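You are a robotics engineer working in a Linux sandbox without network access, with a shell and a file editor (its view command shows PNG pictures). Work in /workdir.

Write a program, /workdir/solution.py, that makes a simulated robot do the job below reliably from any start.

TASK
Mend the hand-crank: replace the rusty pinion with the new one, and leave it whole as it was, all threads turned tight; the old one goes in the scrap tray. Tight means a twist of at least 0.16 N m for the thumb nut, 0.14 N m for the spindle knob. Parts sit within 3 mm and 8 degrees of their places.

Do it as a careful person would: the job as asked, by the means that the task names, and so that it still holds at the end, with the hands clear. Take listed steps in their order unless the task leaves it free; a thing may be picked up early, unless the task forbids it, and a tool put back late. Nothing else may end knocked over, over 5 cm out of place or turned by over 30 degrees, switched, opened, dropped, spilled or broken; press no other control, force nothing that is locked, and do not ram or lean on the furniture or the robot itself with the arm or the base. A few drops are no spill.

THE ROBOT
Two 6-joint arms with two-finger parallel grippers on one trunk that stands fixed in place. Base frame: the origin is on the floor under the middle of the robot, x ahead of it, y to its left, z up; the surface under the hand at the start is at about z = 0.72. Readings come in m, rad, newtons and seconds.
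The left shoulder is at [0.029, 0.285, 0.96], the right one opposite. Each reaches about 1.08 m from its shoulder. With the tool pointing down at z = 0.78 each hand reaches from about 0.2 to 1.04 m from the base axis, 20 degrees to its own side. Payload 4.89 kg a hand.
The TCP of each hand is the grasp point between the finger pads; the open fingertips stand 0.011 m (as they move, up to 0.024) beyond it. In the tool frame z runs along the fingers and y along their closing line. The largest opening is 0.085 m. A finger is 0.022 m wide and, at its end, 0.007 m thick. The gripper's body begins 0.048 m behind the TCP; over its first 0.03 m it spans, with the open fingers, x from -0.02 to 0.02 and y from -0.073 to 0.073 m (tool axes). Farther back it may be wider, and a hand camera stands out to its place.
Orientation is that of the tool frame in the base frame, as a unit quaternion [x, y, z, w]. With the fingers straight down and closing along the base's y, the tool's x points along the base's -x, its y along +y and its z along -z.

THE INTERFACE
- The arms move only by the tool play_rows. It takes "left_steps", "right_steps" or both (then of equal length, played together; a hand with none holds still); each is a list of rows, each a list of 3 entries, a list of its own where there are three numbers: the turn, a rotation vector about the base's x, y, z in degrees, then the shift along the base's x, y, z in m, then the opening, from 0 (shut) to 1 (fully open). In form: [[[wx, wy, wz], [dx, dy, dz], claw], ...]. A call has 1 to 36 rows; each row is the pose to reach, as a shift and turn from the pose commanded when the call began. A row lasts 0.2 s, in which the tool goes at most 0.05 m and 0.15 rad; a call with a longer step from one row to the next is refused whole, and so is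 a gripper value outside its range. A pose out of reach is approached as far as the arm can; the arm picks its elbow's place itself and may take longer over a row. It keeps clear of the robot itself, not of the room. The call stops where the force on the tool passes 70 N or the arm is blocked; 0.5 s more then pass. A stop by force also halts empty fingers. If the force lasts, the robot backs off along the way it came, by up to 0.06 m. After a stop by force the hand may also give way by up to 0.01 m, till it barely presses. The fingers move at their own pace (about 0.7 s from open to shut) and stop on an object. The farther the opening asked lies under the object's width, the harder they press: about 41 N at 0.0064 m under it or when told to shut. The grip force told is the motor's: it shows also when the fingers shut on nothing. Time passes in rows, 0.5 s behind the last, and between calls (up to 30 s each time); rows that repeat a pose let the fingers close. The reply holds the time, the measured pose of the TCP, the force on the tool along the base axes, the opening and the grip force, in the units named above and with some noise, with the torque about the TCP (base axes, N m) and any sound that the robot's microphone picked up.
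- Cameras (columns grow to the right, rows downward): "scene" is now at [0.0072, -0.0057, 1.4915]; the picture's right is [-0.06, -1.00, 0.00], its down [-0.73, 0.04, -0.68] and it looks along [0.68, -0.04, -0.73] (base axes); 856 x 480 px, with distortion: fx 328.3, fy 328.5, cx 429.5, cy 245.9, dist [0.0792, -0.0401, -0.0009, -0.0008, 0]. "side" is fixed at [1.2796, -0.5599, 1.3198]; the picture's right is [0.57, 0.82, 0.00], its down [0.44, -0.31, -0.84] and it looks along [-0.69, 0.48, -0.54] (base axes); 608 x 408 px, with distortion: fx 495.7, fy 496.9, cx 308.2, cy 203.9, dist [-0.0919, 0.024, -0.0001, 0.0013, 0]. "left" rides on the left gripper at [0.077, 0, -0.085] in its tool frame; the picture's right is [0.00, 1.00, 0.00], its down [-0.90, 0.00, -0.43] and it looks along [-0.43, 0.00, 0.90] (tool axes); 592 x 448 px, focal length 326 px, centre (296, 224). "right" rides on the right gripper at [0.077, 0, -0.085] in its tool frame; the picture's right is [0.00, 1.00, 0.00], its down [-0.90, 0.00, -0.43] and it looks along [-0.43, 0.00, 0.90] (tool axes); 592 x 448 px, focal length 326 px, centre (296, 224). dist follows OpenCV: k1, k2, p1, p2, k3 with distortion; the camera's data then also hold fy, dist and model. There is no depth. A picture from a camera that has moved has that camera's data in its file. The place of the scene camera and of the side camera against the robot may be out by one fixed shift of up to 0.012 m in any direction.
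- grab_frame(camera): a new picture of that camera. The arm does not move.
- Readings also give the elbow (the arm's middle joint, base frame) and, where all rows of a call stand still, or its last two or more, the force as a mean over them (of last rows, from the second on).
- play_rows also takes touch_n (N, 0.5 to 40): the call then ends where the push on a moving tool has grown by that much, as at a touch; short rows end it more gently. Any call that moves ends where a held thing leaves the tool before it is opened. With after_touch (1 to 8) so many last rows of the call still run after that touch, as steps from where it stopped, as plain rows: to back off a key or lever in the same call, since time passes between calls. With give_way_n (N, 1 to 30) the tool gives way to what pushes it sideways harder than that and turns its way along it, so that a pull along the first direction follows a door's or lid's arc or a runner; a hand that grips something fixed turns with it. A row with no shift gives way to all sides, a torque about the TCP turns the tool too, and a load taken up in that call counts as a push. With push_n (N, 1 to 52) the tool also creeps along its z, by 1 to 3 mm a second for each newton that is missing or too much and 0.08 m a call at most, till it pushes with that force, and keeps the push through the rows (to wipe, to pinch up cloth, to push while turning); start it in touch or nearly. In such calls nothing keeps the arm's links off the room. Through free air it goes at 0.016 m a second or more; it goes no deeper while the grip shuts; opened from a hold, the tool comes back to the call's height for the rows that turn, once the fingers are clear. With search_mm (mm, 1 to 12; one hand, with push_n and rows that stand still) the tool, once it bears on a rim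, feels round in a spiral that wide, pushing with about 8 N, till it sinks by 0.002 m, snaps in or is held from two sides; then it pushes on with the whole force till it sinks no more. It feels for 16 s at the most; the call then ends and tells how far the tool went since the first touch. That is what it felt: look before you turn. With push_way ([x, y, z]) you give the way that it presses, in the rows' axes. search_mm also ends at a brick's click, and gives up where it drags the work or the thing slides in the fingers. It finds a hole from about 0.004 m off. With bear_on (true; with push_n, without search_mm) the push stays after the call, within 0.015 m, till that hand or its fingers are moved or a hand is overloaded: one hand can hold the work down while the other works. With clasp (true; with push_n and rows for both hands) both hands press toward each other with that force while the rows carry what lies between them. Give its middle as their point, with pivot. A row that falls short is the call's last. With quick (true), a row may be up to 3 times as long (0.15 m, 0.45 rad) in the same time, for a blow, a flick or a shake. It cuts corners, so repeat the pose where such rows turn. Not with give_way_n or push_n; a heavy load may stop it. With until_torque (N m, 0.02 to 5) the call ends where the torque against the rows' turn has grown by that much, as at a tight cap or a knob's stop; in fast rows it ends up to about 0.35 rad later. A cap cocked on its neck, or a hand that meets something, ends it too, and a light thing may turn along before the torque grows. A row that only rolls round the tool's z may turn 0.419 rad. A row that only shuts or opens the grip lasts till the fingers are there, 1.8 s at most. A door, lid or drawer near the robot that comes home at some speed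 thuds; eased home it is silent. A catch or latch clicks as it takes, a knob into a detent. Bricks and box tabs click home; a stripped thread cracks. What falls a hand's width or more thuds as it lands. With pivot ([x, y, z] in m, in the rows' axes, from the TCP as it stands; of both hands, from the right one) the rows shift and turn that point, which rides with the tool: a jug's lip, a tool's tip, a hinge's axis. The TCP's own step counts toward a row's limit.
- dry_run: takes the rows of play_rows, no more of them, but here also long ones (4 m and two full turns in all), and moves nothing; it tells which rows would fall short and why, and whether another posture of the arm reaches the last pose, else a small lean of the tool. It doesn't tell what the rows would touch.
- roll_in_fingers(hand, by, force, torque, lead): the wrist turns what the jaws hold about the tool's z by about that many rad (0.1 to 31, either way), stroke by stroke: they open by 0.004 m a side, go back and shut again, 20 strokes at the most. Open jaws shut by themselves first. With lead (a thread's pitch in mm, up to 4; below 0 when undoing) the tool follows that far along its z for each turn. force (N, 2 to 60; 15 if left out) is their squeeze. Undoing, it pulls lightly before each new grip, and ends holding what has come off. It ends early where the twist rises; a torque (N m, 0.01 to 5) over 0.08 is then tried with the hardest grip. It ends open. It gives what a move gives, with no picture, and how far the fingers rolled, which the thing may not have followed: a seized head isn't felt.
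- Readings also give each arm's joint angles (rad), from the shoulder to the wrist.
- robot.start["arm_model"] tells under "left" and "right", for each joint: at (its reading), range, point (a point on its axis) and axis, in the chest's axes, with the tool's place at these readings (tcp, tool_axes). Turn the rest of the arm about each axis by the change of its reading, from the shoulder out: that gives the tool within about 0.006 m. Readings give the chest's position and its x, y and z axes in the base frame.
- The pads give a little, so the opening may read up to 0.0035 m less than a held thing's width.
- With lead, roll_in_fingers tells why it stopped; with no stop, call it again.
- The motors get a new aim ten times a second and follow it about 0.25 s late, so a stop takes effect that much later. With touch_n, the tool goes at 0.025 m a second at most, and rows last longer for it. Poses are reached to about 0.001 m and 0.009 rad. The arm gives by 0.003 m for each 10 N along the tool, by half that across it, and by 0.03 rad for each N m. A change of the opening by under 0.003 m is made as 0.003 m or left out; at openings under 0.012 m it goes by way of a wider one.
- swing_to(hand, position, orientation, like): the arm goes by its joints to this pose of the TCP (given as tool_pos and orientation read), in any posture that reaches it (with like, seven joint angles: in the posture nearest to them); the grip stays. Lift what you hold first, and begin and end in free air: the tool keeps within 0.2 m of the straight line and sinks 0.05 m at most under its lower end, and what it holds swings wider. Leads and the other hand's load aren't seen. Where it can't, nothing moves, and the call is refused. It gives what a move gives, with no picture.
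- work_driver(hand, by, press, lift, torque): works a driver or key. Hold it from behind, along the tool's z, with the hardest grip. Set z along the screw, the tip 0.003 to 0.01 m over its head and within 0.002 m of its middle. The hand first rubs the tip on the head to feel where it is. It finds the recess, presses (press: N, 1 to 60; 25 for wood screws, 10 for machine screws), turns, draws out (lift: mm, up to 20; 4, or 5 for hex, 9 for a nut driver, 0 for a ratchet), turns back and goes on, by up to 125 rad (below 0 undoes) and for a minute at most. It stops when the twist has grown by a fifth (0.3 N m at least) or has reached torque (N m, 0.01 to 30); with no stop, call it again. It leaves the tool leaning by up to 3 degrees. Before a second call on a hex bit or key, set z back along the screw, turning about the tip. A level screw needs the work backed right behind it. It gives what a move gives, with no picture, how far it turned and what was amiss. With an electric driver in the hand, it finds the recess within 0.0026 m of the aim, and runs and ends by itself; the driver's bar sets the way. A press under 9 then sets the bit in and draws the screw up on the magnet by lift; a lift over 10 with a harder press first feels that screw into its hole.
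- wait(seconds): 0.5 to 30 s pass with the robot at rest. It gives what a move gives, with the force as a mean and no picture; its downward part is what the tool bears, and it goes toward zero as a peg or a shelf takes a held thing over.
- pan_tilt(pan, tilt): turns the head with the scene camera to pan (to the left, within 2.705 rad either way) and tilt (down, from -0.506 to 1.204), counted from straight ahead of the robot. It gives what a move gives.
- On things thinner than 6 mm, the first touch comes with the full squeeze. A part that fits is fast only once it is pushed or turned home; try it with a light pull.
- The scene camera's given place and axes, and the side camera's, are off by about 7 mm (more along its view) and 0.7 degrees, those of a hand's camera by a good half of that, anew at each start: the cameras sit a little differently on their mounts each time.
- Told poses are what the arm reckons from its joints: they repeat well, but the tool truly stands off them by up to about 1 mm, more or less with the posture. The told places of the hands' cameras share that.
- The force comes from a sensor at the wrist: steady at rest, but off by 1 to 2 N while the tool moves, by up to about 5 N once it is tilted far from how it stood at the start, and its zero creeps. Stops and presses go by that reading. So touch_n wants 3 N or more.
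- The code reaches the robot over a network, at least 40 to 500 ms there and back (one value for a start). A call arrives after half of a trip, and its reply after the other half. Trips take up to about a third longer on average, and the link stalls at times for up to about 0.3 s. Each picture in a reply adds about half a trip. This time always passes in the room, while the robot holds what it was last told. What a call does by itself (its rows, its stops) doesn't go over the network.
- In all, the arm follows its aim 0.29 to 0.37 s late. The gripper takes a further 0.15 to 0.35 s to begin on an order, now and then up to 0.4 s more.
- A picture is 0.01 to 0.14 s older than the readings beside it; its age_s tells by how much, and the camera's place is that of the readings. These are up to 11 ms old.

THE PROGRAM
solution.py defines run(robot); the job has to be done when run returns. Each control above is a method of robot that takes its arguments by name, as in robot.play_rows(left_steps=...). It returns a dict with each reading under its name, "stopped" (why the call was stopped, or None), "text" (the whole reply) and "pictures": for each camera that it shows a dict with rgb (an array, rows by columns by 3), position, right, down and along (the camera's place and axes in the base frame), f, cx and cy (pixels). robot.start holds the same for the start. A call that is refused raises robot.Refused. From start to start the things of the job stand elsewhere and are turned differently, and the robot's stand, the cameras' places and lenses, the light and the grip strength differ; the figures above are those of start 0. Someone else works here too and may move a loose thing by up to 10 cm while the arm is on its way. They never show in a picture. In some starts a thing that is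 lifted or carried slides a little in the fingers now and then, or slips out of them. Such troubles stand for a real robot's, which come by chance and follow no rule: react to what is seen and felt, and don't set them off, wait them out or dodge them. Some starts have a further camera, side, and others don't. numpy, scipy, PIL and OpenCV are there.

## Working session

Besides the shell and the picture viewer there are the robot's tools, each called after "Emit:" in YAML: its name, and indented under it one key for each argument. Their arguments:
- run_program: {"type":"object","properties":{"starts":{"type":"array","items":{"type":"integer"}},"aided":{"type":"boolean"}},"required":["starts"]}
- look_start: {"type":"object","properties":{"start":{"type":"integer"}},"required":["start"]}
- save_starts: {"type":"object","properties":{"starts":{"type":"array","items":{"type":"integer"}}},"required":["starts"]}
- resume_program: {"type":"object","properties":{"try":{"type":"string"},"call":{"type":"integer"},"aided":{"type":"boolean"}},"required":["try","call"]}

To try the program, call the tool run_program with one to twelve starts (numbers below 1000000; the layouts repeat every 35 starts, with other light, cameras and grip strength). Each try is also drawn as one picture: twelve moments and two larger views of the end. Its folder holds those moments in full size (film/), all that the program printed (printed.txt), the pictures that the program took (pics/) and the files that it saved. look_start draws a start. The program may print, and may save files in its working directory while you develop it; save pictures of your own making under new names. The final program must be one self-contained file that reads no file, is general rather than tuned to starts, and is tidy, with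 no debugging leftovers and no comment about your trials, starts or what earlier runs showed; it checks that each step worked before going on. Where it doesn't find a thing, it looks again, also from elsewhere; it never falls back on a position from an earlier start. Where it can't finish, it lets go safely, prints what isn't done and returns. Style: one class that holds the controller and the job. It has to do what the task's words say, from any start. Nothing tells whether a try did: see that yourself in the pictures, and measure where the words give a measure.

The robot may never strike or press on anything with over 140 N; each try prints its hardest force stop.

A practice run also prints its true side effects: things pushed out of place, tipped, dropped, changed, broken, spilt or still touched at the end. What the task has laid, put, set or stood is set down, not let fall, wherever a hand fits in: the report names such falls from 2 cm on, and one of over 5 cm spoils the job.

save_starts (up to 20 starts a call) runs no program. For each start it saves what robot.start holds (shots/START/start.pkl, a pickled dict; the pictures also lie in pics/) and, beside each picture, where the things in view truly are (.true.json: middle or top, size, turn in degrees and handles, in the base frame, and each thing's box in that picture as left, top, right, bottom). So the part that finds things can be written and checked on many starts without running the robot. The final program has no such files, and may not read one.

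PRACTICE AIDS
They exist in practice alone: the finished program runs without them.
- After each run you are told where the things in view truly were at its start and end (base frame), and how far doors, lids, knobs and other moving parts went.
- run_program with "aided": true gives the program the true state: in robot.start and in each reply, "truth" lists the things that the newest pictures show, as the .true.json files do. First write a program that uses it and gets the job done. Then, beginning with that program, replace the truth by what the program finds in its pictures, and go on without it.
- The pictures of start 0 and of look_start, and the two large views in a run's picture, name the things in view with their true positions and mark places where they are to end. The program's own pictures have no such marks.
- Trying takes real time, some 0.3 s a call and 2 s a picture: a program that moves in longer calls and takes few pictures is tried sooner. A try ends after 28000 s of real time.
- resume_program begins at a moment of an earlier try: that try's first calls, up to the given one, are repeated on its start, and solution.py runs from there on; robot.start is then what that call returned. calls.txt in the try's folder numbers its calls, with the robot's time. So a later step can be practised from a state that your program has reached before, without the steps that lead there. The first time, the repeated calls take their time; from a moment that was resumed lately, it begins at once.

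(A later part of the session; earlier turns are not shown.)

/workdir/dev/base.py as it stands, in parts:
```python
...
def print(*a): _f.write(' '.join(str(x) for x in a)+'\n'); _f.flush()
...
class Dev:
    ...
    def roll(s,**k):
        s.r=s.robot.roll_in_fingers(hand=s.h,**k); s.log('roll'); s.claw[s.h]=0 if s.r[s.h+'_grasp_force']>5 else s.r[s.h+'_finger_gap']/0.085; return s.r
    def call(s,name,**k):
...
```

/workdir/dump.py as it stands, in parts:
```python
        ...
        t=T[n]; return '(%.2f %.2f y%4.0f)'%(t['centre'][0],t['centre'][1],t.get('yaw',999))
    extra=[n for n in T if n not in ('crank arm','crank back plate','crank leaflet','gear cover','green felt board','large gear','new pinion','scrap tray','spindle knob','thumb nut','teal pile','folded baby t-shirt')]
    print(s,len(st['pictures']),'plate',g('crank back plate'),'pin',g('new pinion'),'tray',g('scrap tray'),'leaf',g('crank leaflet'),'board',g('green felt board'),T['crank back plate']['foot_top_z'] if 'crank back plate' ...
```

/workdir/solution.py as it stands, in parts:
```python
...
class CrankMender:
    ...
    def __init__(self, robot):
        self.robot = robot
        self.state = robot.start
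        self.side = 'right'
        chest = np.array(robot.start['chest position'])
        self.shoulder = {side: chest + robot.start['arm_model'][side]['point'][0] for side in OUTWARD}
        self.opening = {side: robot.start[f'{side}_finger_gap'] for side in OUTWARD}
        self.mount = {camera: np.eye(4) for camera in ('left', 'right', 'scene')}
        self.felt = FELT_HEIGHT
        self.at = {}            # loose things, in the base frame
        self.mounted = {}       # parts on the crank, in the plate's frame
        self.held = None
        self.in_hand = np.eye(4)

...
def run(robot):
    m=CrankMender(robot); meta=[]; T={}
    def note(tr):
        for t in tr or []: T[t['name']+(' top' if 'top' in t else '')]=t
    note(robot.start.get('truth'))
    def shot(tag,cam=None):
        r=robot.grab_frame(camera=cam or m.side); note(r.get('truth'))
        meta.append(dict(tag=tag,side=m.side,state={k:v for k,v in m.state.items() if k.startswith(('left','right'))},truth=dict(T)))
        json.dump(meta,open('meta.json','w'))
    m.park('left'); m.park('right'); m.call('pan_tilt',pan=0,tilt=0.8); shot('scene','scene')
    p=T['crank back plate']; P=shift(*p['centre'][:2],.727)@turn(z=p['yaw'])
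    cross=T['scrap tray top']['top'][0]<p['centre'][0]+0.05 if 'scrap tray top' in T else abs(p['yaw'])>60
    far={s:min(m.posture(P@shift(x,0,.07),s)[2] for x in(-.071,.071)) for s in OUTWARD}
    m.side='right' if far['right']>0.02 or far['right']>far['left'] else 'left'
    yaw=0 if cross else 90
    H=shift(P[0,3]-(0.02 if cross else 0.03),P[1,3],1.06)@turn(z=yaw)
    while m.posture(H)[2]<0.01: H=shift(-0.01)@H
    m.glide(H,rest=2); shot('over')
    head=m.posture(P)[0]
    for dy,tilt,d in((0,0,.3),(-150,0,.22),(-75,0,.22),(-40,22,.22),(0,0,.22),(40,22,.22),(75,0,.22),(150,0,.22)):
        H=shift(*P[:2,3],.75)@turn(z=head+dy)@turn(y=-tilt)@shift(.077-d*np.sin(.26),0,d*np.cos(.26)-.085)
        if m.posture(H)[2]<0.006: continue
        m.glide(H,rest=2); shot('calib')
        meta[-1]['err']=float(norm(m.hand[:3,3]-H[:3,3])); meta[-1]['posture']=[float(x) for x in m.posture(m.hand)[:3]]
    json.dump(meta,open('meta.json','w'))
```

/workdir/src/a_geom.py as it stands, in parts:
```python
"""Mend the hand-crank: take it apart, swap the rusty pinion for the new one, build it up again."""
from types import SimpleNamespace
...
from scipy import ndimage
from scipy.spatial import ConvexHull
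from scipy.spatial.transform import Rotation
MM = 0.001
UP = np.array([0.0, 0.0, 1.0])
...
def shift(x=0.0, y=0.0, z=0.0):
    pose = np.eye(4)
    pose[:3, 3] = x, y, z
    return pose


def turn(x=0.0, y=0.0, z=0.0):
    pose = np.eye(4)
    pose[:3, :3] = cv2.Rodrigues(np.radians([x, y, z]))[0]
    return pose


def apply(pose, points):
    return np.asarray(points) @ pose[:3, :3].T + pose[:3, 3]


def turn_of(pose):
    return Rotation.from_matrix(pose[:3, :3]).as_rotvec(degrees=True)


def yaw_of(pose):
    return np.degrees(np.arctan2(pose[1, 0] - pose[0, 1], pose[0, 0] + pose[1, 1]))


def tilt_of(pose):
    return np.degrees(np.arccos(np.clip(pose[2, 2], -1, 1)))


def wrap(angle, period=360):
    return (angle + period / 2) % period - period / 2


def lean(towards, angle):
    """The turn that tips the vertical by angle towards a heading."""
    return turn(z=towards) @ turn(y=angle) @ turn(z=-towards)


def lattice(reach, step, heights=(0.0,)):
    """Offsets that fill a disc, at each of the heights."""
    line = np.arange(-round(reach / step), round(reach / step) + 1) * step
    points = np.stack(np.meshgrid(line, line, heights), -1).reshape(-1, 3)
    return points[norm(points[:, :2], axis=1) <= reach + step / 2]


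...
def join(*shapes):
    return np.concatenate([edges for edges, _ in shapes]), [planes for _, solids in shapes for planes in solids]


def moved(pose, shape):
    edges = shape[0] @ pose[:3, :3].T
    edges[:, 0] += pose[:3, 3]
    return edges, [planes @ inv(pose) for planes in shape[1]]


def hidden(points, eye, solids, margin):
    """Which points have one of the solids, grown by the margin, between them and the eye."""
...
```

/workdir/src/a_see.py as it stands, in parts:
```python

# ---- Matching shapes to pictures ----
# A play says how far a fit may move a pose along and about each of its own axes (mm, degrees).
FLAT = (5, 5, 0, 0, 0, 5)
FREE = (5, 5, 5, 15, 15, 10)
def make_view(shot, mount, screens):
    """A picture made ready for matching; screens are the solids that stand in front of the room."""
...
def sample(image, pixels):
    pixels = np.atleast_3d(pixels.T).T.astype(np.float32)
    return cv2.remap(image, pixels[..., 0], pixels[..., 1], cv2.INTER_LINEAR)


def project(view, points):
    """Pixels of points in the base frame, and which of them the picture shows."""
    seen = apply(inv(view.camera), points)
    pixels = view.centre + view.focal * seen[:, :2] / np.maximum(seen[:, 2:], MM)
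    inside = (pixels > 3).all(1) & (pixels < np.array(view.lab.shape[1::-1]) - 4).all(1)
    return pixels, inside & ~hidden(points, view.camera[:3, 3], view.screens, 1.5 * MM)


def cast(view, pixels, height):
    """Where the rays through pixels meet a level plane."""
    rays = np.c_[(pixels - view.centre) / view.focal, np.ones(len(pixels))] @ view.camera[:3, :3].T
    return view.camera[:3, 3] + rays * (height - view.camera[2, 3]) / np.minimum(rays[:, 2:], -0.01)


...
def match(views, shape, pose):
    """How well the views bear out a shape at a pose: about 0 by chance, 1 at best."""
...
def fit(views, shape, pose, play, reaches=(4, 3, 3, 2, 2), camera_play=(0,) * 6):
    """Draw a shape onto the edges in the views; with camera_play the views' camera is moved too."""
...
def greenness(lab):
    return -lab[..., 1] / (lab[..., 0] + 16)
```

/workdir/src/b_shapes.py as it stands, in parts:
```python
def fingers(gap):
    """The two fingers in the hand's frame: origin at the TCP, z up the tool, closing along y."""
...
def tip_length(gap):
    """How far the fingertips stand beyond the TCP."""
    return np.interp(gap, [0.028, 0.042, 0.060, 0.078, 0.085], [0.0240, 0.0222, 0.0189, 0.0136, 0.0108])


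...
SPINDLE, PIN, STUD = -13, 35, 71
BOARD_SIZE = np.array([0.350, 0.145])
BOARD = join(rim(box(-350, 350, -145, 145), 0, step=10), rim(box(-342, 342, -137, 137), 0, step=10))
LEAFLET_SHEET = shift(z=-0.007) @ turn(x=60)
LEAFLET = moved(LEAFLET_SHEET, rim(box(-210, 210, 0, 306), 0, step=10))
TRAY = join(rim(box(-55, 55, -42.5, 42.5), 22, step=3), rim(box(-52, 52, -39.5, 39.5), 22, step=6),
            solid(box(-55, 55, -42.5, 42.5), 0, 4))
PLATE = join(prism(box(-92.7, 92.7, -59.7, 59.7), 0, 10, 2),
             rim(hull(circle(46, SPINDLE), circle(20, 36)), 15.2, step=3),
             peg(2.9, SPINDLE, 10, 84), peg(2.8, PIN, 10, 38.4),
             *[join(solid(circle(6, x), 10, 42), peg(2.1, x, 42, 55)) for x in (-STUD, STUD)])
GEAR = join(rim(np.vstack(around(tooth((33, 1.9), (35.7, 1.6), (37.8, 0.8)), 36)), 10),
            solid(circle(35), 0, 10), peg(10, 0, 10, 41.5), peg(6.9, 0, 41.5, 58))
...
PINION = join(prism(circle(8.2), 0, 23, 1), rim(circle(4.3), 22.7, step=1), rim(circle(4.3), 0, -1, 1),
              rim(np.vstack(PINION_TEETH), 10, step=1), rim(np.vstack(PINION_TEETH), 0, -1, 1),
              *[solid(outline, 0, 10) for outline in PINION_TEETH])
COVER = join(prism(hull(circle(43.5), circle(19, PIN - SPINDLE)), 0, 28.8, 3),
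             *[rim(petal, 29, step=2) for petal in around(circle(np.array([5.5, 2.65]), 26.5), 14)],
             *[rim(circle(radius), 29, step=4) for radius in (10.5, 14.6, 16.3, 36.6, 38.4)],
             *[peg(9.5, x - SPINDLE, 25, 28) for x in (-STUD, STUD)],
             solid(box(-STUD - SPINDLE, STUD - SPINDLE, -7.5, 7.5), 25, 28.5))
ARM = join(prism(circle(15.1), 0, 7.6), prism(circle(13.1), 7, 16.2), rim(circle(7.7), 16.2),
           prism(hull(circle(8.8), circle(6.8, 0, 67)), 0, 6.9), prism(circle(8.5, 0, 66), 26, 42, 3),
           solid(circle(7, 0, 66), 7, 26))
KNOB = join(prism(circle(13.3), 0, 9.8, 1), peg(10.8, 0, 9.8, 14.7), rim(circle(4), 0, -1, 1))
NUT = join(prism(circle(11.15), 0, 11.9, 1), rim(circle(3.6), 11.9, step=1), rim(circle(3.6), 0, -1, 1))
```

View /workdir/m0.png

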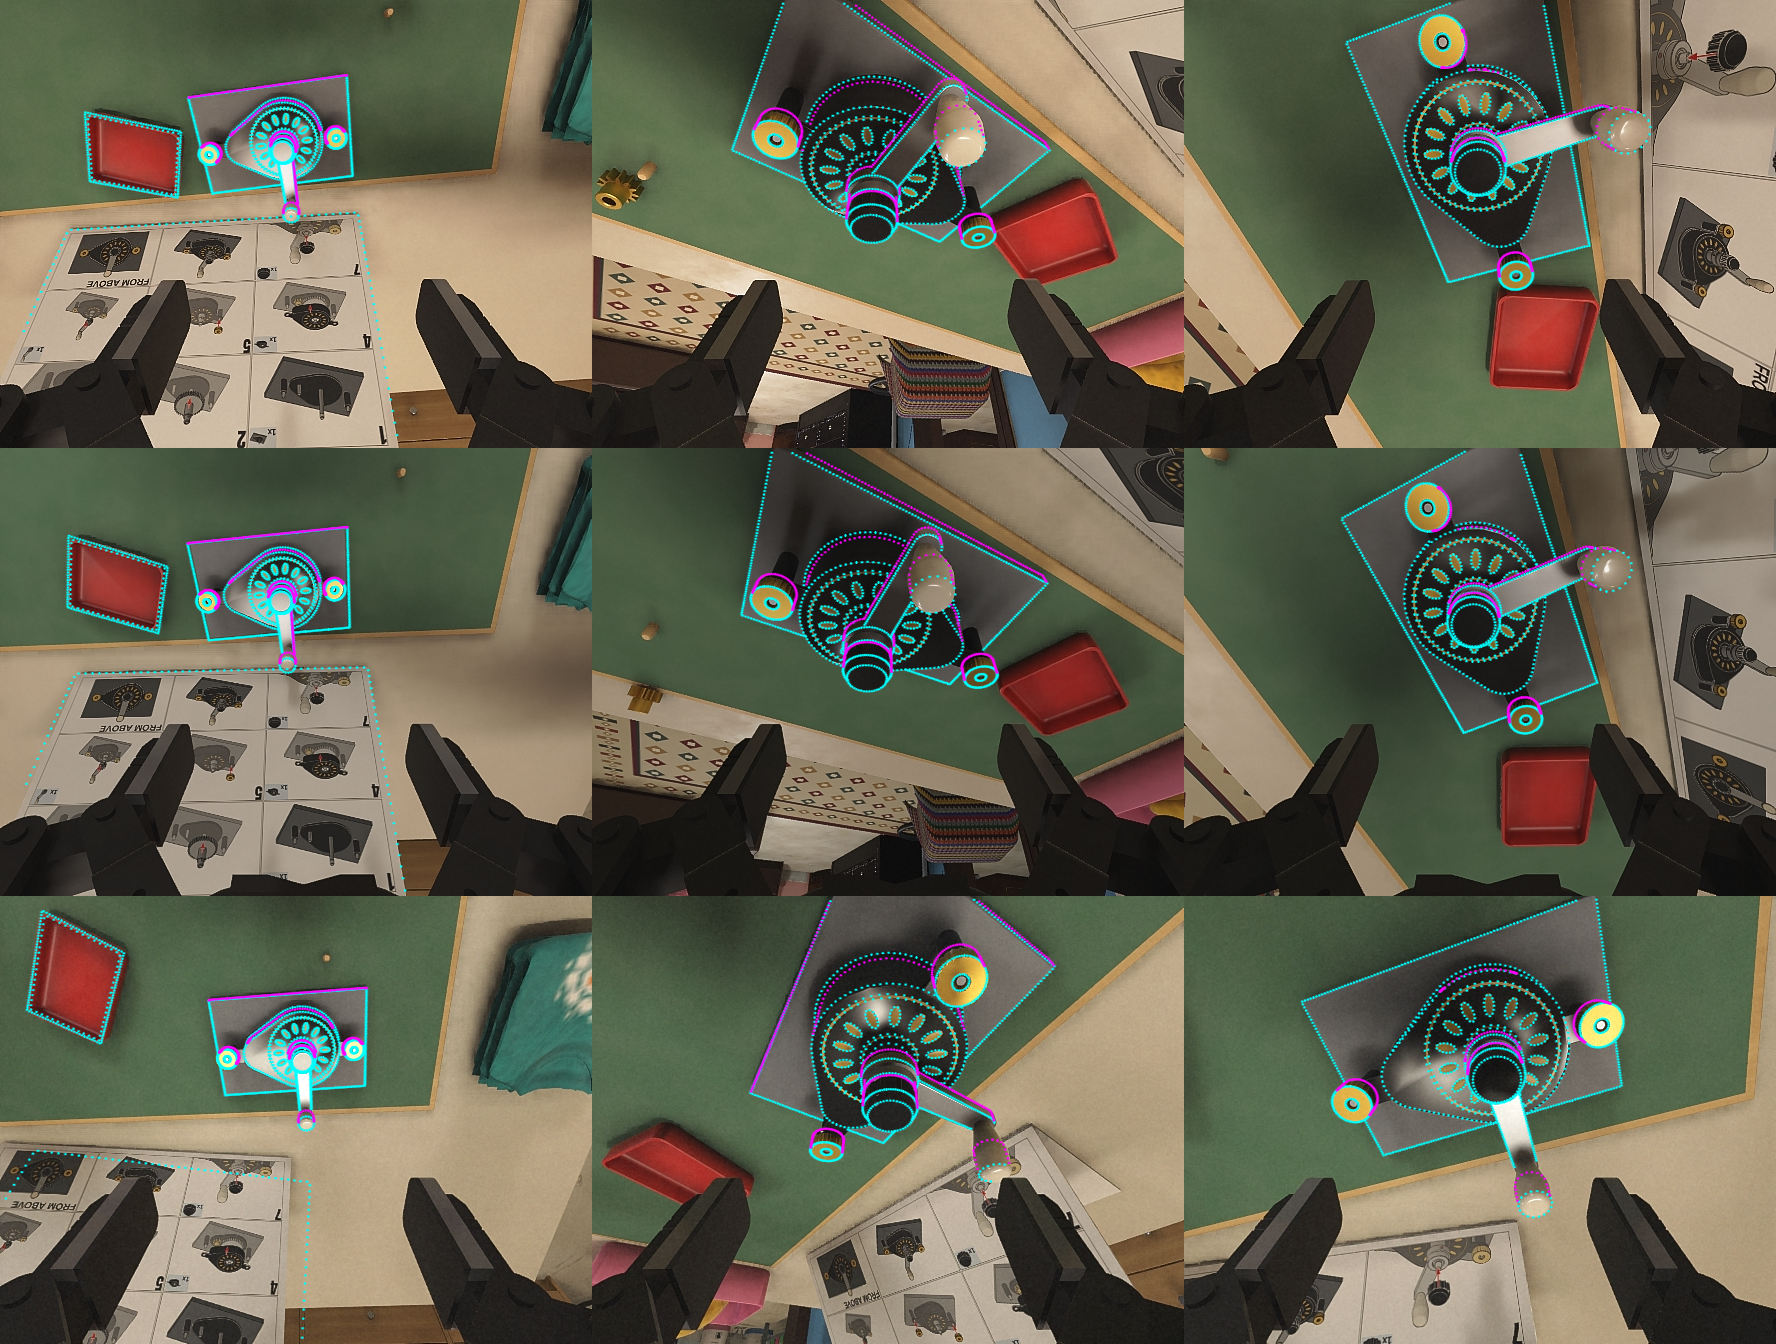

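```bash
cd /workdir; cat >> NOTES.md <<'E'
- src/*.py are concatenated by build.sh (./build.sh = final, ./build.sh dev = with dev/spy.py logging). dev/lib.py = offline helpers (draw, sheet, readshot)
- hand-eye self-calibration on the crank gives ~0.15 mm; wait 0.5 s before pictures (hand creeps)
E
cat > src/b_parts.py <<'E'

def part(shape, seat, entry, grip, width, sides, pitch=0.0, keyed=True, hue=None):
    """seat: pose on the plate; entry: how far over the seat it meets its pin; grip: the hand's pose on it;
    width: between the fingers; sides: ways round to hold it; pitch: of its thread, in mm;
    keyed: whether its turn matters; hue: range of its colour's angle in the Lab plane."""
    return SimpleNamespace(shape=shape, seat=seat, entry=entry, grip=grip, width=width, sides=sides,
                           pitch=pitch, keyed=keyed, hue=hue)


def pinion(hue):
    return part(PINION, shift(PIN * MM, 0, 0.016) @ turn(z=15), 0.023, shift(z=0.037) @ turn(z=22.5),
                0.0165, 8, hue=hue)


def nut(x):
    return part(NUT, shift(x * MM, 0, 0.0448), 0.009, shift(z=0.026), 0.023, 8, 1.0, False, BRASS)


BRASS, RUST = (62, 115), (20, 62)
PARTS = {
    'knob': part(KNOB, shift(SPINDLE * MM, 0, 0.075), 0.007, shift(z=0.026), 0.0285, 8, 1.25, False),
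    'crank arm': part(ARM, shift(SPINDLE * MM, 0, 0.058), 0.026, shift(0, 0.033, 0.0250) @ turn(z=90), 0.017, 1),
    'rear nut': nut(-STUD),
    'front nut': nut(STUD),
    'cover': part(COVER, shift(SPINDLE * MM, 0, 0.016), 0.042, shift(0.029, 0, 0.019), 0.078, 1),
    'rusty pinion': pinion(RUST),
    'new pinion': pinion(BRASS),
}
SHAPES = {'plate': PLATE, 'gear': GEAR, 'tray': TRAY, **{name: PARTS[name].shape for name in PARTS}}
OVER_THE_PINION = ('knob', 'crank arm', 'rear nut', 'front nut', 'cover')
TIGHT, BREAK_LOOSE = 0.3, 0.5   # N m
SURE = 0.45                     # the match that counts as seen

# ---- The robot ----

OUTWARD = {'left': 1, 'right': -1}
ARM_LENGTH, WRIST, WRIST_BACK, WRIST_ASIDE = 0.817, 0.242, 0.100, 0.134
CAMERA = np.array([-0.077, 0.0, 0.085])
WIDE_OPEN = 0.085
PARK = np.array([0.45, 0.48, 1.12])
TABLE_HEIGHT, BOARD_HEIGHT = 0.72, 0.007
HOVER = 0.045

E
cat > src/c_move.py <<'E'

class CrankMender:
    """Sees the crank and its parts, moves one arm among them and does the repair.

    A step that goes wrong raises RuntimeError and is begun again from what can then be seen."""

    def __init__(self, robot):
        self.robot = robot
        self.state = robot.start
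        self.side = 'right'
        chest = np.array(robot.start['chest position'])
        self.shoulder = {side: chest + robot.start['arm_model'][side]['point'][0] for side in OUTWARD}
        self.opening = {side: WIDE_OPEN for side in OUTWARD}
        self.mount = {camera: np.eye(4) for camera in ('left', 'right', 'scene')}
        self.board = shift(z=TABLE_HEIGHT + BOARD_HEIGHT)
        self.surroundings = np.zeros((0, 3))
        self.at = {}            # loose things, in the base frame
        self.mounted = {}       # parts on the crank, in the plate's frame
        self.held = None
        self.in_hand = np.eye(4)
        self.failed = []        # hand poses that did not work out

    # ---- What is known ----

    def reading(self, name):
        return self.state[f'{self.side}_{name}']

    @property
    def hand(self):
        """The working hand's pose, with z up the tool and the camera on the -x side."""
        pose = shift(*self.reading('tool_pos'))
        pose[:3, :3] = Rotation.from_quat(self.reading('orientation')).as_matrix()
        return pose @ turn(y=180)

    @property
    def felt(self):
        return self.board[2, 3]

    def pose_of(self, name):
        if name == self.held:
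            return self.hand @ self.in_hand
        return self.at['plate'] @ self.mounted[name] if name in self.mounted else self.at[name]

    def things(self, *without):
        """All known things that are not in the hand, as one shape in the base frame."""
        return join(moved(self.board, BOARD), *[moved(self.pose_of(name), SHAPES[name])
                                                for name in (*self.at, *self.mounted) if name not in without])

    def crank(self):
        return join(PLATE, *[moved(seat, SHAPES[name]) for name, seat in self.mounted.items()])

    def on_crank(self, name):
        """The shape of one piece of the crank, with the other pieces in its way."""
        others = self.things(name, *(set(self.at) - {'plate'}))
        return SHAPES[name][0], SHAPES[name][1] + moved(inv(self.pose_of(name)), others)[1]

    # ---- Choosing poses ----

    def posture(self, hand, side=None):
        """The arm's heading, its wrist's roll, its spare reach and the middles of its outer links."""
        side = side or self.side
        wrist = apply(hand, WRIST * UP)
        way = wrist - self.shoulder[side]
        heading = np.arctan2(way[1], way[0]) + OUTWARD[side] * np.arcsin(WRIST_ASIDE / max(norm(way[:2]), 0.2))
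        left = np.array([-np.sin(heading), np.cos(heading), 0])
        link = np.cross(left, hand[:3, 2])
        knuckle = wrist - WRIST_BACK * link / norm(link)
        cuff = knuckle + OUTWARD[side] * WRIST_ASIDE * left
        back = self.shoulder[side] - cuff
        links = [wrist, knuckle, (knuckle + cuff) / 2, cuff + OUTWARD[side] * 0.02 * left,
                 cuff + 0.1 * back, cuff + 0.2 * back]
        return SimpleNamespace(heading=np.degrees(heading), spare=ARM_LENGTH - norm(back), links=np.array(links),
                               roll=np.degrees(np.arctan2(-link @ hand[:3, 1], link @ hand[:3, 0])))

    def strain(self, hand, gap, obstacles):
        """0 for a pose that suits the arm, more as room or reach get short, infinite where they fail."""
        arm = self.posture(hand)
        spare = min(arm.spare, self.posture(shift(z=HOVER) @ hand).spare)
        if spare < 0.006 or abs(arm.roll) > 165:
            return np.inf
        tip = -tip_length(gap)
        finger = np.array([(-0.006, 0.004, 0.005, 0.005), (0.006, 0.004, 0.005, 0.005), (0, 0.006, 0.022, 0.011),
                           (0, 0.012, 0.055, 0.020)]) + (0, gap / 2, tip, 0)
        balls = np.vstack([finger, finger * (1, -1, 1, 1), (0, 0, 0.088, 0.04), (0, 0, 0.16, 0.045), (*CAMERA, 0.03)])
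        middles = np.vstack([apply(hand, balls[:, :3]), arm.links])
        radii = np.r_[balls[:, 3], [0.055] * len(arm.links)]
        over_table = np.where(radii > 0.015, middles[:, 2] - self.felt, 1)
        room = np.min(np.minimum(obstacles.query(middles)[0], over_table) - radii)
        if room < 0:
            return np.inf
        tried = sum(norm(hand[:3, 3] - other[:3, 3]) < 0.02 and norm(turn_of(hand @ inv(other))) < 20
                    for other in self.failed)
        return 0.3 * (arm.roll / 180) ** 2 + max(1 - spare / 0.025, 0) + max(1 - room / 0.012, 0) + tried

    def choose(self, options, gap, *without):
        """Of (cost, hand pose) options, the pose whose cost and strain add up to the least."""
        obstacles = KDTree(np.vstack([self.things(*without)[0][len(BOARD[0]):, 0], self.surroundings, -UP]))
        least, best = np.inf, None
        for cost, hand in sorted(options, key=lambda option: option[0]):
            if cost >= least:
                break
            total = cost + self.strain(hand, gap, obstacles)
            if total < least:
                least, best = total, hand
        if best is None:
            raise RuntimeError('the hand has no room or reach there')
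        return best

    # ---- Moving ----

    def call(self, control, **arguments):
        """Use a control and tell why it stopped, if it did."""
        self.state = getattr(self.robot, control)(**arguments)
        stopped = self.state['stopped'] or ''
        if self.held and ('left the tool' in stopped or self.reading('finger_gap') < 0.006):
            name = self.give_up()
            raise RuntimeError(f'the {name} slipped out of the fingers')
        return stopped

    def play(self, rows, **options):
        claw = min(self.opening[self.side] / WIDE_OPEN, 1)
        steps = [[list(map(float, spin)), list(map(float, way)), float(claw)] for spin, way in rows]
        return self.call('play_rows', **{f'{self.side}_steps': steps}, **options)

    def set_gap(self, gap):
        self.opening[self.side] = gap
        self.play([(np.zeros(3), np.zeros(3))])

    def glide(self, goal, step=0.045, rest=0, **options):
        """Move straight to a pose, turning the wrist the way that stays within its range."""
        while True:
            start = self.hand
            first, last = (self.posture(pose).heading for pose in (start, goal))
            swing = last + wrap(yaw_of(goal) - last) - first - wrap(yaw_of(start) - first)
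            tip, way = turn_of(turn(z=-swing) @ goal @ inv(start)), goal[:3, 3] - start[:3, 3]
            count = int(max(norm(way) / step, (abs(swing) + norm(tip)) / 8)) + 1
            shares = np.arange(1, count + 1) / count
            shares = shares[shares * abs(swing) < 160][:32]
            rows = [(turn_of(turn(z=share * swing) @ turn(*share * tip)), share * way) for share in shares]
            stopped = self.play(rows + rows[-1:] * rest, **options)
            if stopped and not options:
                raise RuntimeError(f'the arm was stopped: {stopped}')
            if stopped or shares[-1] == 1:
                return stopped

    def settle(self, goal):
        """Take out the last tenths of a millimetre."""
        self.call('wait', seconds=0.5)
        for _ in range(3):
            error = inv(goal) @ self.hand
            if norm(error[:3, 3]) < 0.25 * MM and norm(turn_of(error)) < 0.25:
                return
            self.glide(goal, 0.004, rest=4)

    def feel(self, goal, step=0.0012, beyond=0.0):
        """Go down to a pose until something is touched; tell how far above the pose that was."""
        short = np.inf
        for force in (4, 6, 7, 8):
            stopped = self.glide(shift(z=-beyond) @ goal, step, touch_n=force)
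            before, short = short, self.hand[2, 3] - goal[2, 3]
            if not stopped or short < 0.0015 or before - short < MM:
                break
            self.glide(shift(z=0.003) @ self.hand)
        return short

    def travel(self, goal):
        """Rise clear of what lies on the way, cross over and come down to a pose in free air."""
        start, gap = self.hand, self.reading('finger_gap')
        load = np.array([(x, y * (gap / 2 + 0.008), -tip_length(gap)) for x in (-0.011, 0.011) for y in (-1, 1)])
        if self.held:
            load = np.vstack([load, apply(self.in_hand, SHAPES[self.held][0][:, 0])])
        points = self.things()[0][:, 0]
        path = KDTree(np.linspace(start[:2, 3], goal[:2, 3], 40))
        below = points[path.query(points[:, :2])[0] < norm(load[:, :2], axis=1).max() + 0.025, 2]
        lowest = min((load @ pose[2, :3]).min() for pose in (start, goal))
        height = below.max(initial=self.felt + 0.018) + 0.012 - lowest
        stages = [shift(z=max(height - pose[2, 3], 0)) @ pose for pose in (start, goal)] + [goal]
        for before, stage in zip([start] + stages, stages):
            if not np.allclose(before, stage):
                self.glide(stage, 0.015 if self.held else 0.045)

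    def rise(self, height=HOVER):
        self.glide(shift(z=height) @ self.hand, 0.008)

    def park(self):
        """Take the arm up and out to its own side."""
        self.glide(shift(z=max(PARK[2] - self.hand[2, 3], 0)) @ self.hand)
        self.glide(shift(*PARK * (1, OUTWARD[self.side], 1)))

E
cat > src/d_look.py <<'E'
    # ---- Looking ----

    def picture(self, camera=None):
        camera = camera or self.side
        self.call('wait', seconds=0.8)
        shot = self.robot.grab_frame(camera=camera)['pictures'][camera]
        return make_view(shot, self.mount[camera], moved(self.hand, fingers(self.reading('finger_gap')))[1])

    def look_round(self, point, ways):
        """Pictures of a point from those of the (turn, lean, distance) ways that the arm can manage."""
        self.opening[self.side] = WIDE_OPEN
        heading, views = self.posture(shift(*point)).heading, []
        for yaw, tip, distance in ways:
            options = [(abs(aside) / 30 + back * 20 + higher * 20,
                        shift(z=higher) @ shift(*point) @ turn(z=heading) @ shift(-back) @ turn(z=yaw + aside)
                        @ turn(y=-tip) @ shift(*apply(turn(y=-15), distance * UP) - CAMERA))
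                       for aside in (-20, 0, 20) for back in (0, 0.02, 0.04, 0.07, 0.1, 0.14) for higher in (0, 0.04)]
            try:
                hand = self.choose(options, WIDE_OPEN)
            except RuntimeError:
                continue
            self.travel(hand)
            views.append(self.picture())
        return views

    def find_board(self):
        """The felt board, as the head camera shows it."""
        for pan, tilt in ((0, 0.8), (0.4, 0.9), (-0.4, 0.9), (0, 1.1), (0, 0.5)):
            self.call('pan_tilt', pan=pan, tilt=tilt)
            view = self.picture('scene')
            ground = shift(0.8, 0, self.felt)
            cells = apply(ground, lattice(0.6, 0.01))
            pixels, shown = project(view, cells)
            green = greenness(sample(view.lab, pixels)[0]) * shown
            middles = cells[green > 0.5 * np.percentile(green, 95)] - ground[:3, 3]
            near_green = KDTree(middles).query(cells - ground[:3, 3], 250)[0][:, -1] < 0.15
            if near_green.any():
                board, quality = locate([view], BOARD, [ground @ turn(z=yaw) for yaw in range(-135, 45, 3)],
                                        cells[near_green] - ground[:3, 3], 0.01, (9, 9, 9, 1, 1, 3))
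                if quality > SURE:
                    self.board = shift(*board[:2, 3], self.felt) @ turn(z=yaw_of(board))
                    return
        raise RuntimeError('the felt board is nowhere to be seen')

    def overview(self, point):
        """A picture of the board's whole width from high up, as nearly abreast of a point as can be."""
        self.opening[self.side] = WIDE_OPEN
        along = apply(inv(self.board), point)[0]
        options = [(abs(x - along) * 10, self.board @ shift(x, -0.055, 0.33) @ turn(z=90))
                   for x in np.arange(-0.3, 0.31, 0.02)]
        self.travel(self.choose(options, WIDE_OPEN))
        return self.picture()

    def search_board(self, view, shape, turns=360):
        """The likeliest place of a large, upright thing on the board, and its match."""
        offsets = lattice(BOARD_SIZE[0], 0.01)
        offsets = offsets[np.abs(offsets[:, 1]) < BOARD_SIZE[1]] @ self.board[:3, :3].T
        return locate([view], shape, [self.board @ turn(z=yaw) for yaw in range(0, turns, 10)], offsets, 0.01, FLAT)

    def find_large(self, name, shape):
        """Look for the crank or the tray from above, from one place after another."""
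        last = self.at.get(name, self.board)[:3, 3]
        for along in (0, 0.15, -0.15, 0.3, -0.3):
            view = self.overview(last + along * self.board[:3, 0])
            pose, quality = self.search_board(view, shape)
            if quality > SURE:
                self.at[name] = pose
                return view
        raise RuntimeError(f'the {name} is nowhere to be seen')

    def map_surroundings(self, view):
        """Note what the arm must stay off: the leaflet beside the board and whatever lies beyond its ends."""
        stands = [self.board @ turn(z=side) @ shift(y=BOARD_SIZE[1] + 0.05) @ turn(z=yaw)
                  for side in (0, 180) for yaw in range(-18, 19, 3)]
        offsets = lattice(0.2, 0.008)
        offsets = offsets[np.abs(offsets[:, 1]) < 0.05] @ self.board[:3, :3].T
        leaflet, quality = locate([view], LEAFLET, stands, offsets, 0.008, FLAT)
        sheet = np.mgrid[-0.23:0.24:0.02, 0:0.33:0.02, 0.015:0.016].reshape(3, -1).T
        ends = np.mgrid[BOARD_SIZE[0] + 0.05:0.6:0.02, -0.2:0.21:0.02, 0.09:0.1].reshape(3, -1).T
        self.surroundings = apply(self.board, np.vstack([ends, ends * (-1, 1, 1)]))
        if quality > SURE / 2:
            self.surroundings = np.vstack([self.surroundings, apply(leaflet @ LEAFLET_SHEET, sheet)])

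    def calibrate(self):
        """Find how the hand's camera truly sits, from pictures of the crank taken all round it."""
        crank, plate = self.crank(), self.at['plate']
        ways = ((150, 0, 0.23), (75, 0, 0.23), (40, 22, 0.23), (0, 0, 0.3), (-40, 22, 0.23), (-150, 0, 0.23),
                (-75, 0, 0.23))
        views = self.look_round(apply(plate, 0.023 * UP), ways)
        sightings = [(view, *locate([view], crank, [plate], lattice(0.03, 0.003, (-0.01, 0, 0.01)), 0.003,
                                    (5, 5, 8, 1, 1, 3))) for view in views]
        sightings = [(view, inv(view.camera) @ pose) for view, pose, quality in sightings if quality > SURE]
        if len(sightings) < 5:
            raise RuntimeError('the crank is not where it was')
        points = crank[0][::40, 0]

        def changed(numbers):
            return shift(*numbers[:3] * MM) @ turn(*numbers[3:6]), plate @ shift(*numbers[6:9] * MM) @ turn(z=numbers[9])

        def misses(numbers):
            mount, pose = changed(numbers)
            return np.ravel([apply(inv(view.camera @ mount) @ pose, points) - apply(seen, points)
                             for view, seen in sightings]) / MM

        solution = least_squares(misses, np.zeros(10))
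        if np.std(solution.fun) > 0.8:
            raise RuntimeError('the pictures of the crank disagree')
        mount, plate = changed(solution.x)
        views = [view for view, _ in sightings]
        told = views[0].camera
        for view in views:
            view.camera = view.camera @ mount
        self.at['plate'] = fit(views, crank, plate, (5, 5, 3, 0, 0, 3), (3, 3, 2, 2, 2, 2), (5, 5, 5, 1, 1, 1))
        self.mount[self.side] = self.mount[self.side] @ inv(told) @ views[0].camera
        self.board[2, 3] = self.at['plate'][2, 3]

    def follow_crank(self, view):
        """Make sure of the plate's place from a close picture."""
        if self.held:
            view = SimpleNamespace(**vars(view))
            view.screens = view.screens + moved(self.pose_of(self.held), SHAPES[self.held])[1]
        pose, quality = locate([view], self.crank(), [self.at['plate']], lattice(0.006, 0.002), 0.002, FLAT)
        if quality < SURE:
            self.crank_lost = True
            raise RuntimeError('the crank is not where it was')
        self.at['plate'] = pose
        self.at['plate'] = fit([view], self.on_crank('plate'), pose, (1, 1, 0, 0, 0, 1), (2, 2, 2))

    def follow_mounted(self, views, name, play, turns=(0,), heights=(0.0,)):
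        """Measure how a part sits on the crank; tell its match."""
        poses = [self.pose_of(name) @ turn(z=yaw) for yaw in turns]
        pose, quality = locate(views, self.on_crank(name), poses, lattice(0, 1, heights), 0.001, play)
        if quality > SURE:
            self.mounted[name] = inv(self.at['plate']) @ pose
        return quality

    def has_colour(self, views, name, pose):
        """Whether what is seen at a pose has the colour of the part."""
        if not PARTS[name].hue:
            return True
        points = SHAPES[name][0][:, 0]
        points = apply(pose, (points + 2 * points.mean(0)) / 3)
        colours = np.vstack([sample(view.lab, project(view, points)[0])[0] for view in views])
        low, high = PARTS[name].hue
        return low < np.degrees(np.arctan2(colours[:, 2].mean(), colours[:, 1].mean())) < high

    def strays(self, view, name):
        """Places on and beside the board where something small lies that no other known thing explains."""
        ground = cv2.cvtColor(cv2.medianBlur(view.rgb, 51).astype(np.float32) / 255, cv2.COLOR_RGB2Lab)
        odd = (norm((view.lab - ground) * (0.6, 1, 1), axis=2) > 10).astype(np.uint8)
        odd = cv2.morphologyEx(odd, cv2.MORPH_CLOSE, np.ones((3, 3)))
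        depth = cv2.GaussianBlur(cv2.distanceTransform(odd, cv2.DIST_L2, 5), (0, 0), 1.5)
        rows, columns = np.nonzero((depth > 4.2) & (depth == ndimage.maximum_filter(depth, 21)))
        places = cast(view, np.c_[columns, rows], self.felt + 0.008)
        near_board = (np.abs(apply(inv(self.board), places)[:, :2]) < BOARD_SIZE + 0.1).all(1)
        known = hidden(places, view.camera[:3, 3], self.things(name)[1] + view.screens, 0.004)
        apart = KDTree(self.surroundings[:, :2]).query(places[:, :2])[0] > 0.015
        return list(places[near_board & apart & ~known])

    def inspect(self, name, point, reach):
        """Look closely round a point for a part, however it lies; tell whether it is there."""
        shape = SHAPES[name]
        size = norm(shape[0][:, 0], axis=1).max()
        views = self.look_round(point, [(yaw, 0, 0.17 + size / 2) for yaw in (90, 0, -90)])
        if len(views) < 2:
            return False
        for view in views:
            view.screens = view.screens + self.things(name)[1]
        found = [locate(views, shape, poses, offsets + (*point[:2], 0), step, FREE)
                 for poses, offsets, step in self.resting_places(name, reach)]
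        pose, quality = max(found, key=lambda entry: entry[1])
        if quality < SURE or not self.has_colour(views, name, pose):
            return False
        self.at[name] = pose
        return True

    def resting_places(self, name, reach):
        points = SHAPES[name][0][:, 0]
        turns = [turn(z=yaw) for yaw in (range(0, 360, 10) if PARTS[name].sides < 8 else (0, 10, 20))]
        leans = [np.eye(4)]
        if PARTS[name].sides == 8:
            leans += [lean(towards, 28) for towards in range(0, 360, 30)]
        poses = [tipped @ turned for tipped in leans for turned in turns]
        poses = [shift(*-apply(pose, points).mean(0)[:2], self.felt - apply(pose, points)[:, 2].min()) @ pose
                 for pose in poses]
        return [(poses, lattice(reach, 0.002, (-BOARD_HEIGHT, -BOARD_HEIGHT / 2, 0)), 0.002)]

    def find(self, name):
        """Find a loose part: first where it was last, then wherever something unexplained lies."""
        last = self.at.pop(name, None)
        middle = self.at['plate'][:3, 3] if last is None else apply(last, SHAPES[name][0][:, 0].mean(0))
        if last is not None and self.inspect(name, np.r_[middle[:2], self.felt + 0.01], 0.03):
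            return
        visited = [-UP]
        for along in (-0.1, 0.15, -0.3):
            view = self.overview(middle + along * self.board[:3, 0])
            if PARTS[name].sides < 8:
                pose = self.search_board(view, SHAPES[name])[0]
                places = [apply(pose, SHAPES[name][0][:, 0].mean(0))]
            else:
                places = sorted(self.strays(view, name), key=lambda place: norm(place - middle)
                                + (not self.has_colour([view], name, shift(*place - 0.01 * UP))))
            for place in places[:4]:
                if norm(np.array(visited) - place, axis=1).min() > 0.015:
                    visited.append(place)
                    if self.inspect(name, place, 0.016):
                        return
        raise RuntimeError(f'the {name} is nowhere to be seen')

    def free_spot(self, name, view):
        """The hand pose that lays a part on free felt near the crank, with room kept for larger ones."""
        cell = 0.005
        grid = np.mgrid[-BOARD_SIZE[0]:BOARD_SIZE[0]:cell, -BOARD_SIZE[1]:BOARD_SIZE[1]:cell, 0:1][..., 0]
        cells = apply(self.board, grid.reshape(3, -1).T)
        pixels, shown = project(view, cells)
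        green = sample(ndimage.minimum_filter(cv2.GaussianBlur(greenness(view.lab), (0, 0), 1), 3), pixels)[0]
        free = shown & (green > 0.45 * np.percentile(green[shown], 70))
        spots = cells.reshape(*grid.shape[1:], 3)[::2, ::2].reshape(-1, 3)
        waiting = [other for other in ('cover', 'crank arm') if other in self.mounted and 'new pinion' not in self.mounted]
        for other in waiting + [name]:
            piece = PARTS[other]
            gap = min(piece.width + 0.018, WIDE_OPEN)
            room = ndimage.distance_transform_edt(np.pad(free.reshape(grid.shape[1:]), 1))[1:-1, 1:-1] * cell
            tips = apply(piece.grip, [(0, gap / 2 + 0.008, 0), (0, -gap / 2 - 0.008, 0)])
            outline = np.vstack([piece.shape[0][::12, 0], tips])
            options = []
            for yaw in yaw_of(self.board) + np.arange(0, 360, 30):
                places = apply(inv(self.board), spots[:, None] + apply(turn(z=yaw), outline))
                margin = ndimage.map_coordinates(room, ((places[..., :2] + BOARD_SIZE) / cell).T, order=1).min(0)
                cost = 3 * norm(spots - self.at['plate'][:3, 3], axis=1) + 3 * np.maximum(1 - margin / 0.032, 0)
                options += [(cost[i], shift(*spots[i]) @ turn(z=yaw) @ piece.grip) for i in np.flatnonzero(margin > 0.009)]
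            hand = self.choose(options, gap, other)
            if other == name:
                return hand
            taken = KDTree(apply(hand @ inv(piece.grip), outline)[:, :2])
            free = free & (taken.query(cells[:, :2])[0] > 0.01)

E
cat > src/e_job.py <<'E'
    # ---- Handling parts ----

    def hold(self, name, pose):
        """Shut the fingers on a part that is at a pose."""
        self.set_gap(0)
        if abs(self.reading('finger_gap') - PARTS[name].width) > 0.004:
            self.failed.append(self.hand)
            self.set_gap(min(PARTS[name].width + 0.018, WIDE_OPEN))
            raise RuntimeError(f'the fingers missed the {name}')
        self.mounted.pop(name, None)
        self.at.pop(name, None)
        self.held, self.in_hand = name, inv(self.hand) @ pose

    def give_up(self):
        """Count the held part as loose, at the place where it now is."""
        name = self.held
        self.at[name], self.held = self.pose_of(name), None
        return name

    def release(self):
        """Open the fingers and draw them back along the tool."""
        if self.held:
            self.give_up()
        self.set_gap(min(self.reading('finger_gap') + 0.012, WIDE_OPEN))
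        self.glide(self.hand @ shift(z=HOVER), 0.008)

    def grasp_pose(self, name, pose):
        piece = PARTS[name]
        options = [(0, pose @ turn(z=360 * i / piece.sides) @ piece.grip) for i in range(piece.sides)]
        options.append((1, pose @ piece.grip @ turn(z=180)))
        return self.choose(options, min(piece.width + 0.018, WIDE_OPEN), name)

    def reach_for(self, name, grasp):
        """Bring the open fingers down round a part."""
        self.set_gap(min(PARTS[name].width + 0.018, WIDE_OPEN))
        self.glide(grasp @ shift(z=0.03), 0.01)
        if self.feel(grasp, 0.003) > 0.003:
            self.failed.append(grasp)
            raise RuntimeError(f'something keeps the fingers from the {name}')
        self.settle(grasp)

    def unscrew(self, name, grasp):
        piece = PARTS[name]
        for _ in range(8):
            stopped = self.call('roll_in_fingers', hand=self.side, by=-25, lead=-piece.pitch, force=25,
                                torque=BREAK_LOOSE)
            self.opening[self.side] = self.reading('finger_gap')
            if 'come off' in stopped:
                return
            if 'nothing' in stopped:
                break
            height = min(self.hand[2, 3], grasp[2, 3] + piece.entry)
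            self.glide(shift(*grasp[:2, 3], height) @ turn(z=yaw_of(self.hand)))
        raise RuntimeError(f'the {name} has not come off its thread')

    def take_from_crank(self, name):
        """Undo a part if it is threaded, and lift it off its pin."""
        piece = PARTS[name]
        self.opening[self.side] = WIDE_OPEN
        grip = inv(self.pose_of(name)) @ self.grasp_pose(name, self.pose_of(name))
        self.travel(shift(z=HOVER + piece.entry) @ self.pose_of(name) @ grip)
        view = self.picture()
        self.follow_crank(view)
        if name == 'crank arm':
            self.follow_mounted([view], name, (0.5, 0.5, 1, 6, 2, 5), range(-30, 31, 5))
        grasp = self.pose_of(name) @ grip
        self.reach_for(name, grasp)
        if piece.pitch:
            self.unscrew(name, grasp)
            self.hold(name, shift(*apply(self.pose_of(name), piece.entry * UP)) @ turn(z=yaw_of(self.hand)))
            self.rise(0.012)
        else:
            self.hold(name, self.pose_of(name))
            upright = shift(z=0.002) @ self.at['plate'] @ piece.seat @ grip
            self.glide(upright, 0.002)
            if self.glide(shift(z=piece.entry + 0.005) @ upright, 0.004, touch_n=10):
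                raise RuntimeError(f'the {name} sticks')

    def pick_up(self, name):
        """Take a loose part by its proper grip and lift it."""
        piece = PARTS[name]
        self.opening[self.side] = WIDE_OPEN
        for _ in range(3):
            if name in self.at:
                grip = inv(self.at[name]) @ self.grasp_pose(name, self.at[name])
                self.travel(self.at[name] @ grip @ shift(z=HOVER))
                view = self.picture()
                play = (3, 3, 0, 0, 0, 5 * piece.keyed)
                pose, quality = locate([view], piece.shape, [self.at[name]], lattice(0.003, 0.0015), 0.0015, play)
                if quality > SURE:
                    break
            self.find(name)
        else:
            raise RuntimeError(f'the {name} does not stay where it is seen')
        self.at[name] = pose
        self.reach_for(name, pose @ grip)
        self.hold(name, pose)
        self.measure_hold(self.picture())
        self.rise(0.02)

    def measure_hold(self, view):
        """See where the part sits between the fingers; tell how far that is from where it sat."""
        piece, hand = PARTS[self.held], self.hand
        frame = hand @ shift(*self.in_hand[:3, 3])
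        shape = moved(inv(frame) @ self.pose_of(self.held), piece.shape)
        turns = (-10, 0, 10) if piece.shape is PINION else (0,)
        pose, quality = locate([view], shape, [frame @ turn(z=yaw) for yaw in turns],
                               lattice(0.003, 0.001) @ hand[:3, :3].T, 0.001, (2, 2, 0, 0, 0, 8 * piece.keyed))
        if quality < SURE:
            return np.inf
        self.in_hand = inv(hand) @ pose @ inv(frame) @ self.pose_of(self.held)
        return norm(pose[:3, 3] - frame[:3, 3])

    def set_down(self, hand):
        """Carry the held part to a hand pose, lower it until it stands and let go."""
        self.travel(shift(z=0.015) @ hand)
        if self.feel(hand, beyond=0.008) > 0.012:
            self.failed.append(hand)
        self.release()

    def insert(self, name):
        """Put the held part over its pin and lower it home, or onto the start of its thread."""
        piece = PARTS[name]
        gear = yaw_of(self.mounted['gear'])
        seat = piece.seat @ turn(z={'new pinion': -3 * gear, 'crank arm': gear}.get(name, 0))
        turns = range(0, 360, 30) if piece.sides == 8 else (0,)
        options = [(0, self.at['plate'] @ seat @ turn(z=yaw) @ inv(self.in_hand)) for yaw in turns]
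        hand = self.choose(options, min(piece.width + 0.012, WIDE_OPEN))
        seat = inv(self.at['plate']) @ hand @ self.in_hand
        self.travel(shift(z=piece.entry + 0.03) @ hand)
        view = self.picture()
        if self.measure_hold(view) > 0.0005:
            raise RuntimeError(f'the {name} has slid in the fingers')
        self.follow_crank(view)
        home = self.at['plate'] @ seat @ inv(self.in_hand)
        over = shift(z=piece.entry + 0.004) @ home
        self.feel(over, 0.003)
        self.settle(over)
        if piece.pitch:
            self.feel(shift(z=piece.entry) @ home, 0.0006, 0.003)
        else:
            for yaw in (0, 5, -5, 10, -10, 15):
                goal = self.at['plate'] @ seat @ turn(z=yaw) @ inv(self.in_hand)
                if yaw:
                    self.glide(shift(z=short + 0.003) @ goal, 0.002, rest=2)
                short = self.feel(goal, beyond=0.002)
                if short < 0.0025:
                    break
            else:
                raise RuntimeError(f'the {name} does not go home')
        self.mounted[name], self.held = inv(self.at['plate']) @ self.pose_of(name), None

    def tighten(self, name):
        piece = PARTS[name]
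        home = self.at['plate'] @ piece.seat @ piece.grip
        for _ in range(6):
            before = self.hand[2, 3]
            stopped = self.call('roll_in_fingers', hand=self.side, by=25, lead=piece.pitch, force=20, torque=TIGHT)
            self.opening[self.side] = self.reading('finger_gap')
            if 'torque' in stopped:
                return
            if 'nothing' in stopped:
                break
            height = max(before - 2.6 * piece.pitch * MM, home[2, 3])
            self.glide(shift(*home[:2, 3], height) @ turn(z=yaw_of(self.hand)))
        raise RuntimeError(f'the {name} has not come tight')

    # ---- The job ----

    def prepare(self):
        """Find the crank, choose the arm, and true up that arm's camera."""
        for self.side in OUTWARD:
            self.park()
        self.find_board()
        self.mounted = {name: PARTS[name].seat for name in (*OVER_THE_PINION, 'rusty pinion')}
        self.mounted['gear'] = shift(SPINDLE * MM, 0, 0.016)
        self.map_surroundings(self.find_large('plate', self.crank()))
        spare = {side: self.spare_reach(self.at['plate'], side) for side in OUTWARD}
        if spare['right'] < min(spare['left'], 0.025):
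            self.park()
            self.side = 'left'
            self.find_large('plate', self.crank())
        self.calibrate()
        view = self.find_large('plate', self.crank())
        self.board = fit([view], BOARD, self.board, (15, 15, 0, 0, 0, 3), (12, 8, 5, 3, 2))
        self.map_surroundings(view)
        self.find_large('tray', TRAY)
        self.find('new pinion')

    def spare_reach(self, plate, side=None):
        return min(self.posture(plate @ piece.seat @ piece.grip, side).spare for piece in PARTS.values())

    def draw_near(self):
        """Slide the crank by its knob until the arm reaches all of its parts with ease."""
        plate = self.at['plate']
        if self.spare_reach(plate) > 0.016:
            return
        outline = apply(plate, PLATE[0][::4, 0])
        others = KDTree(self.things('plate', *self.mounted)[0][len(BOARD[0]):, 0, :2])
        limit = np.maximum(BOARD_SIZE, np.abs(apply(inv(self.board), outline)[:, :2]).max(0))
        ways = [way for way in sorted(lattice(0.12, 0.004), key=norm)
                if self.spare_reach(shift(*way) @ plate) > 0.021
                and (np.abs(apply(inv(self.board), outline + way)[:, :2]) <= limit).all()
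                and others.query((outline + way)[:, :2])[0].min() > 0.008]
        if not ways:
            raise RuntimeError('there is no room to bring the crank within reach')
        grip = inv(self.pose_of('knob')) @ self.grasp_pose('knob', self.pose_of('knob'))
        self.travel(shift(z=HOVER) @ self.pose_of('knob') @ grip)
        self.follow_crank(self.picture())
        self.reach_for('knob', self.pose_of('knob') @ grip)
        self.set_gap(0)
        start = self.hand
        self.glide(shift(z=0.002) @ start)
        self.glide(shift(*ways[0]) @ self.hand, 0.002, rest=2)
        self.glide(shift(z=-0.002) @ self.hand)
        self.release()
        self.find_large('plate', self.crank())
        if self.spare_reach(self.at['plate']) < 0.016:
            raise RuntimeError('the crank is still too far off')

    def take_off(self, name):
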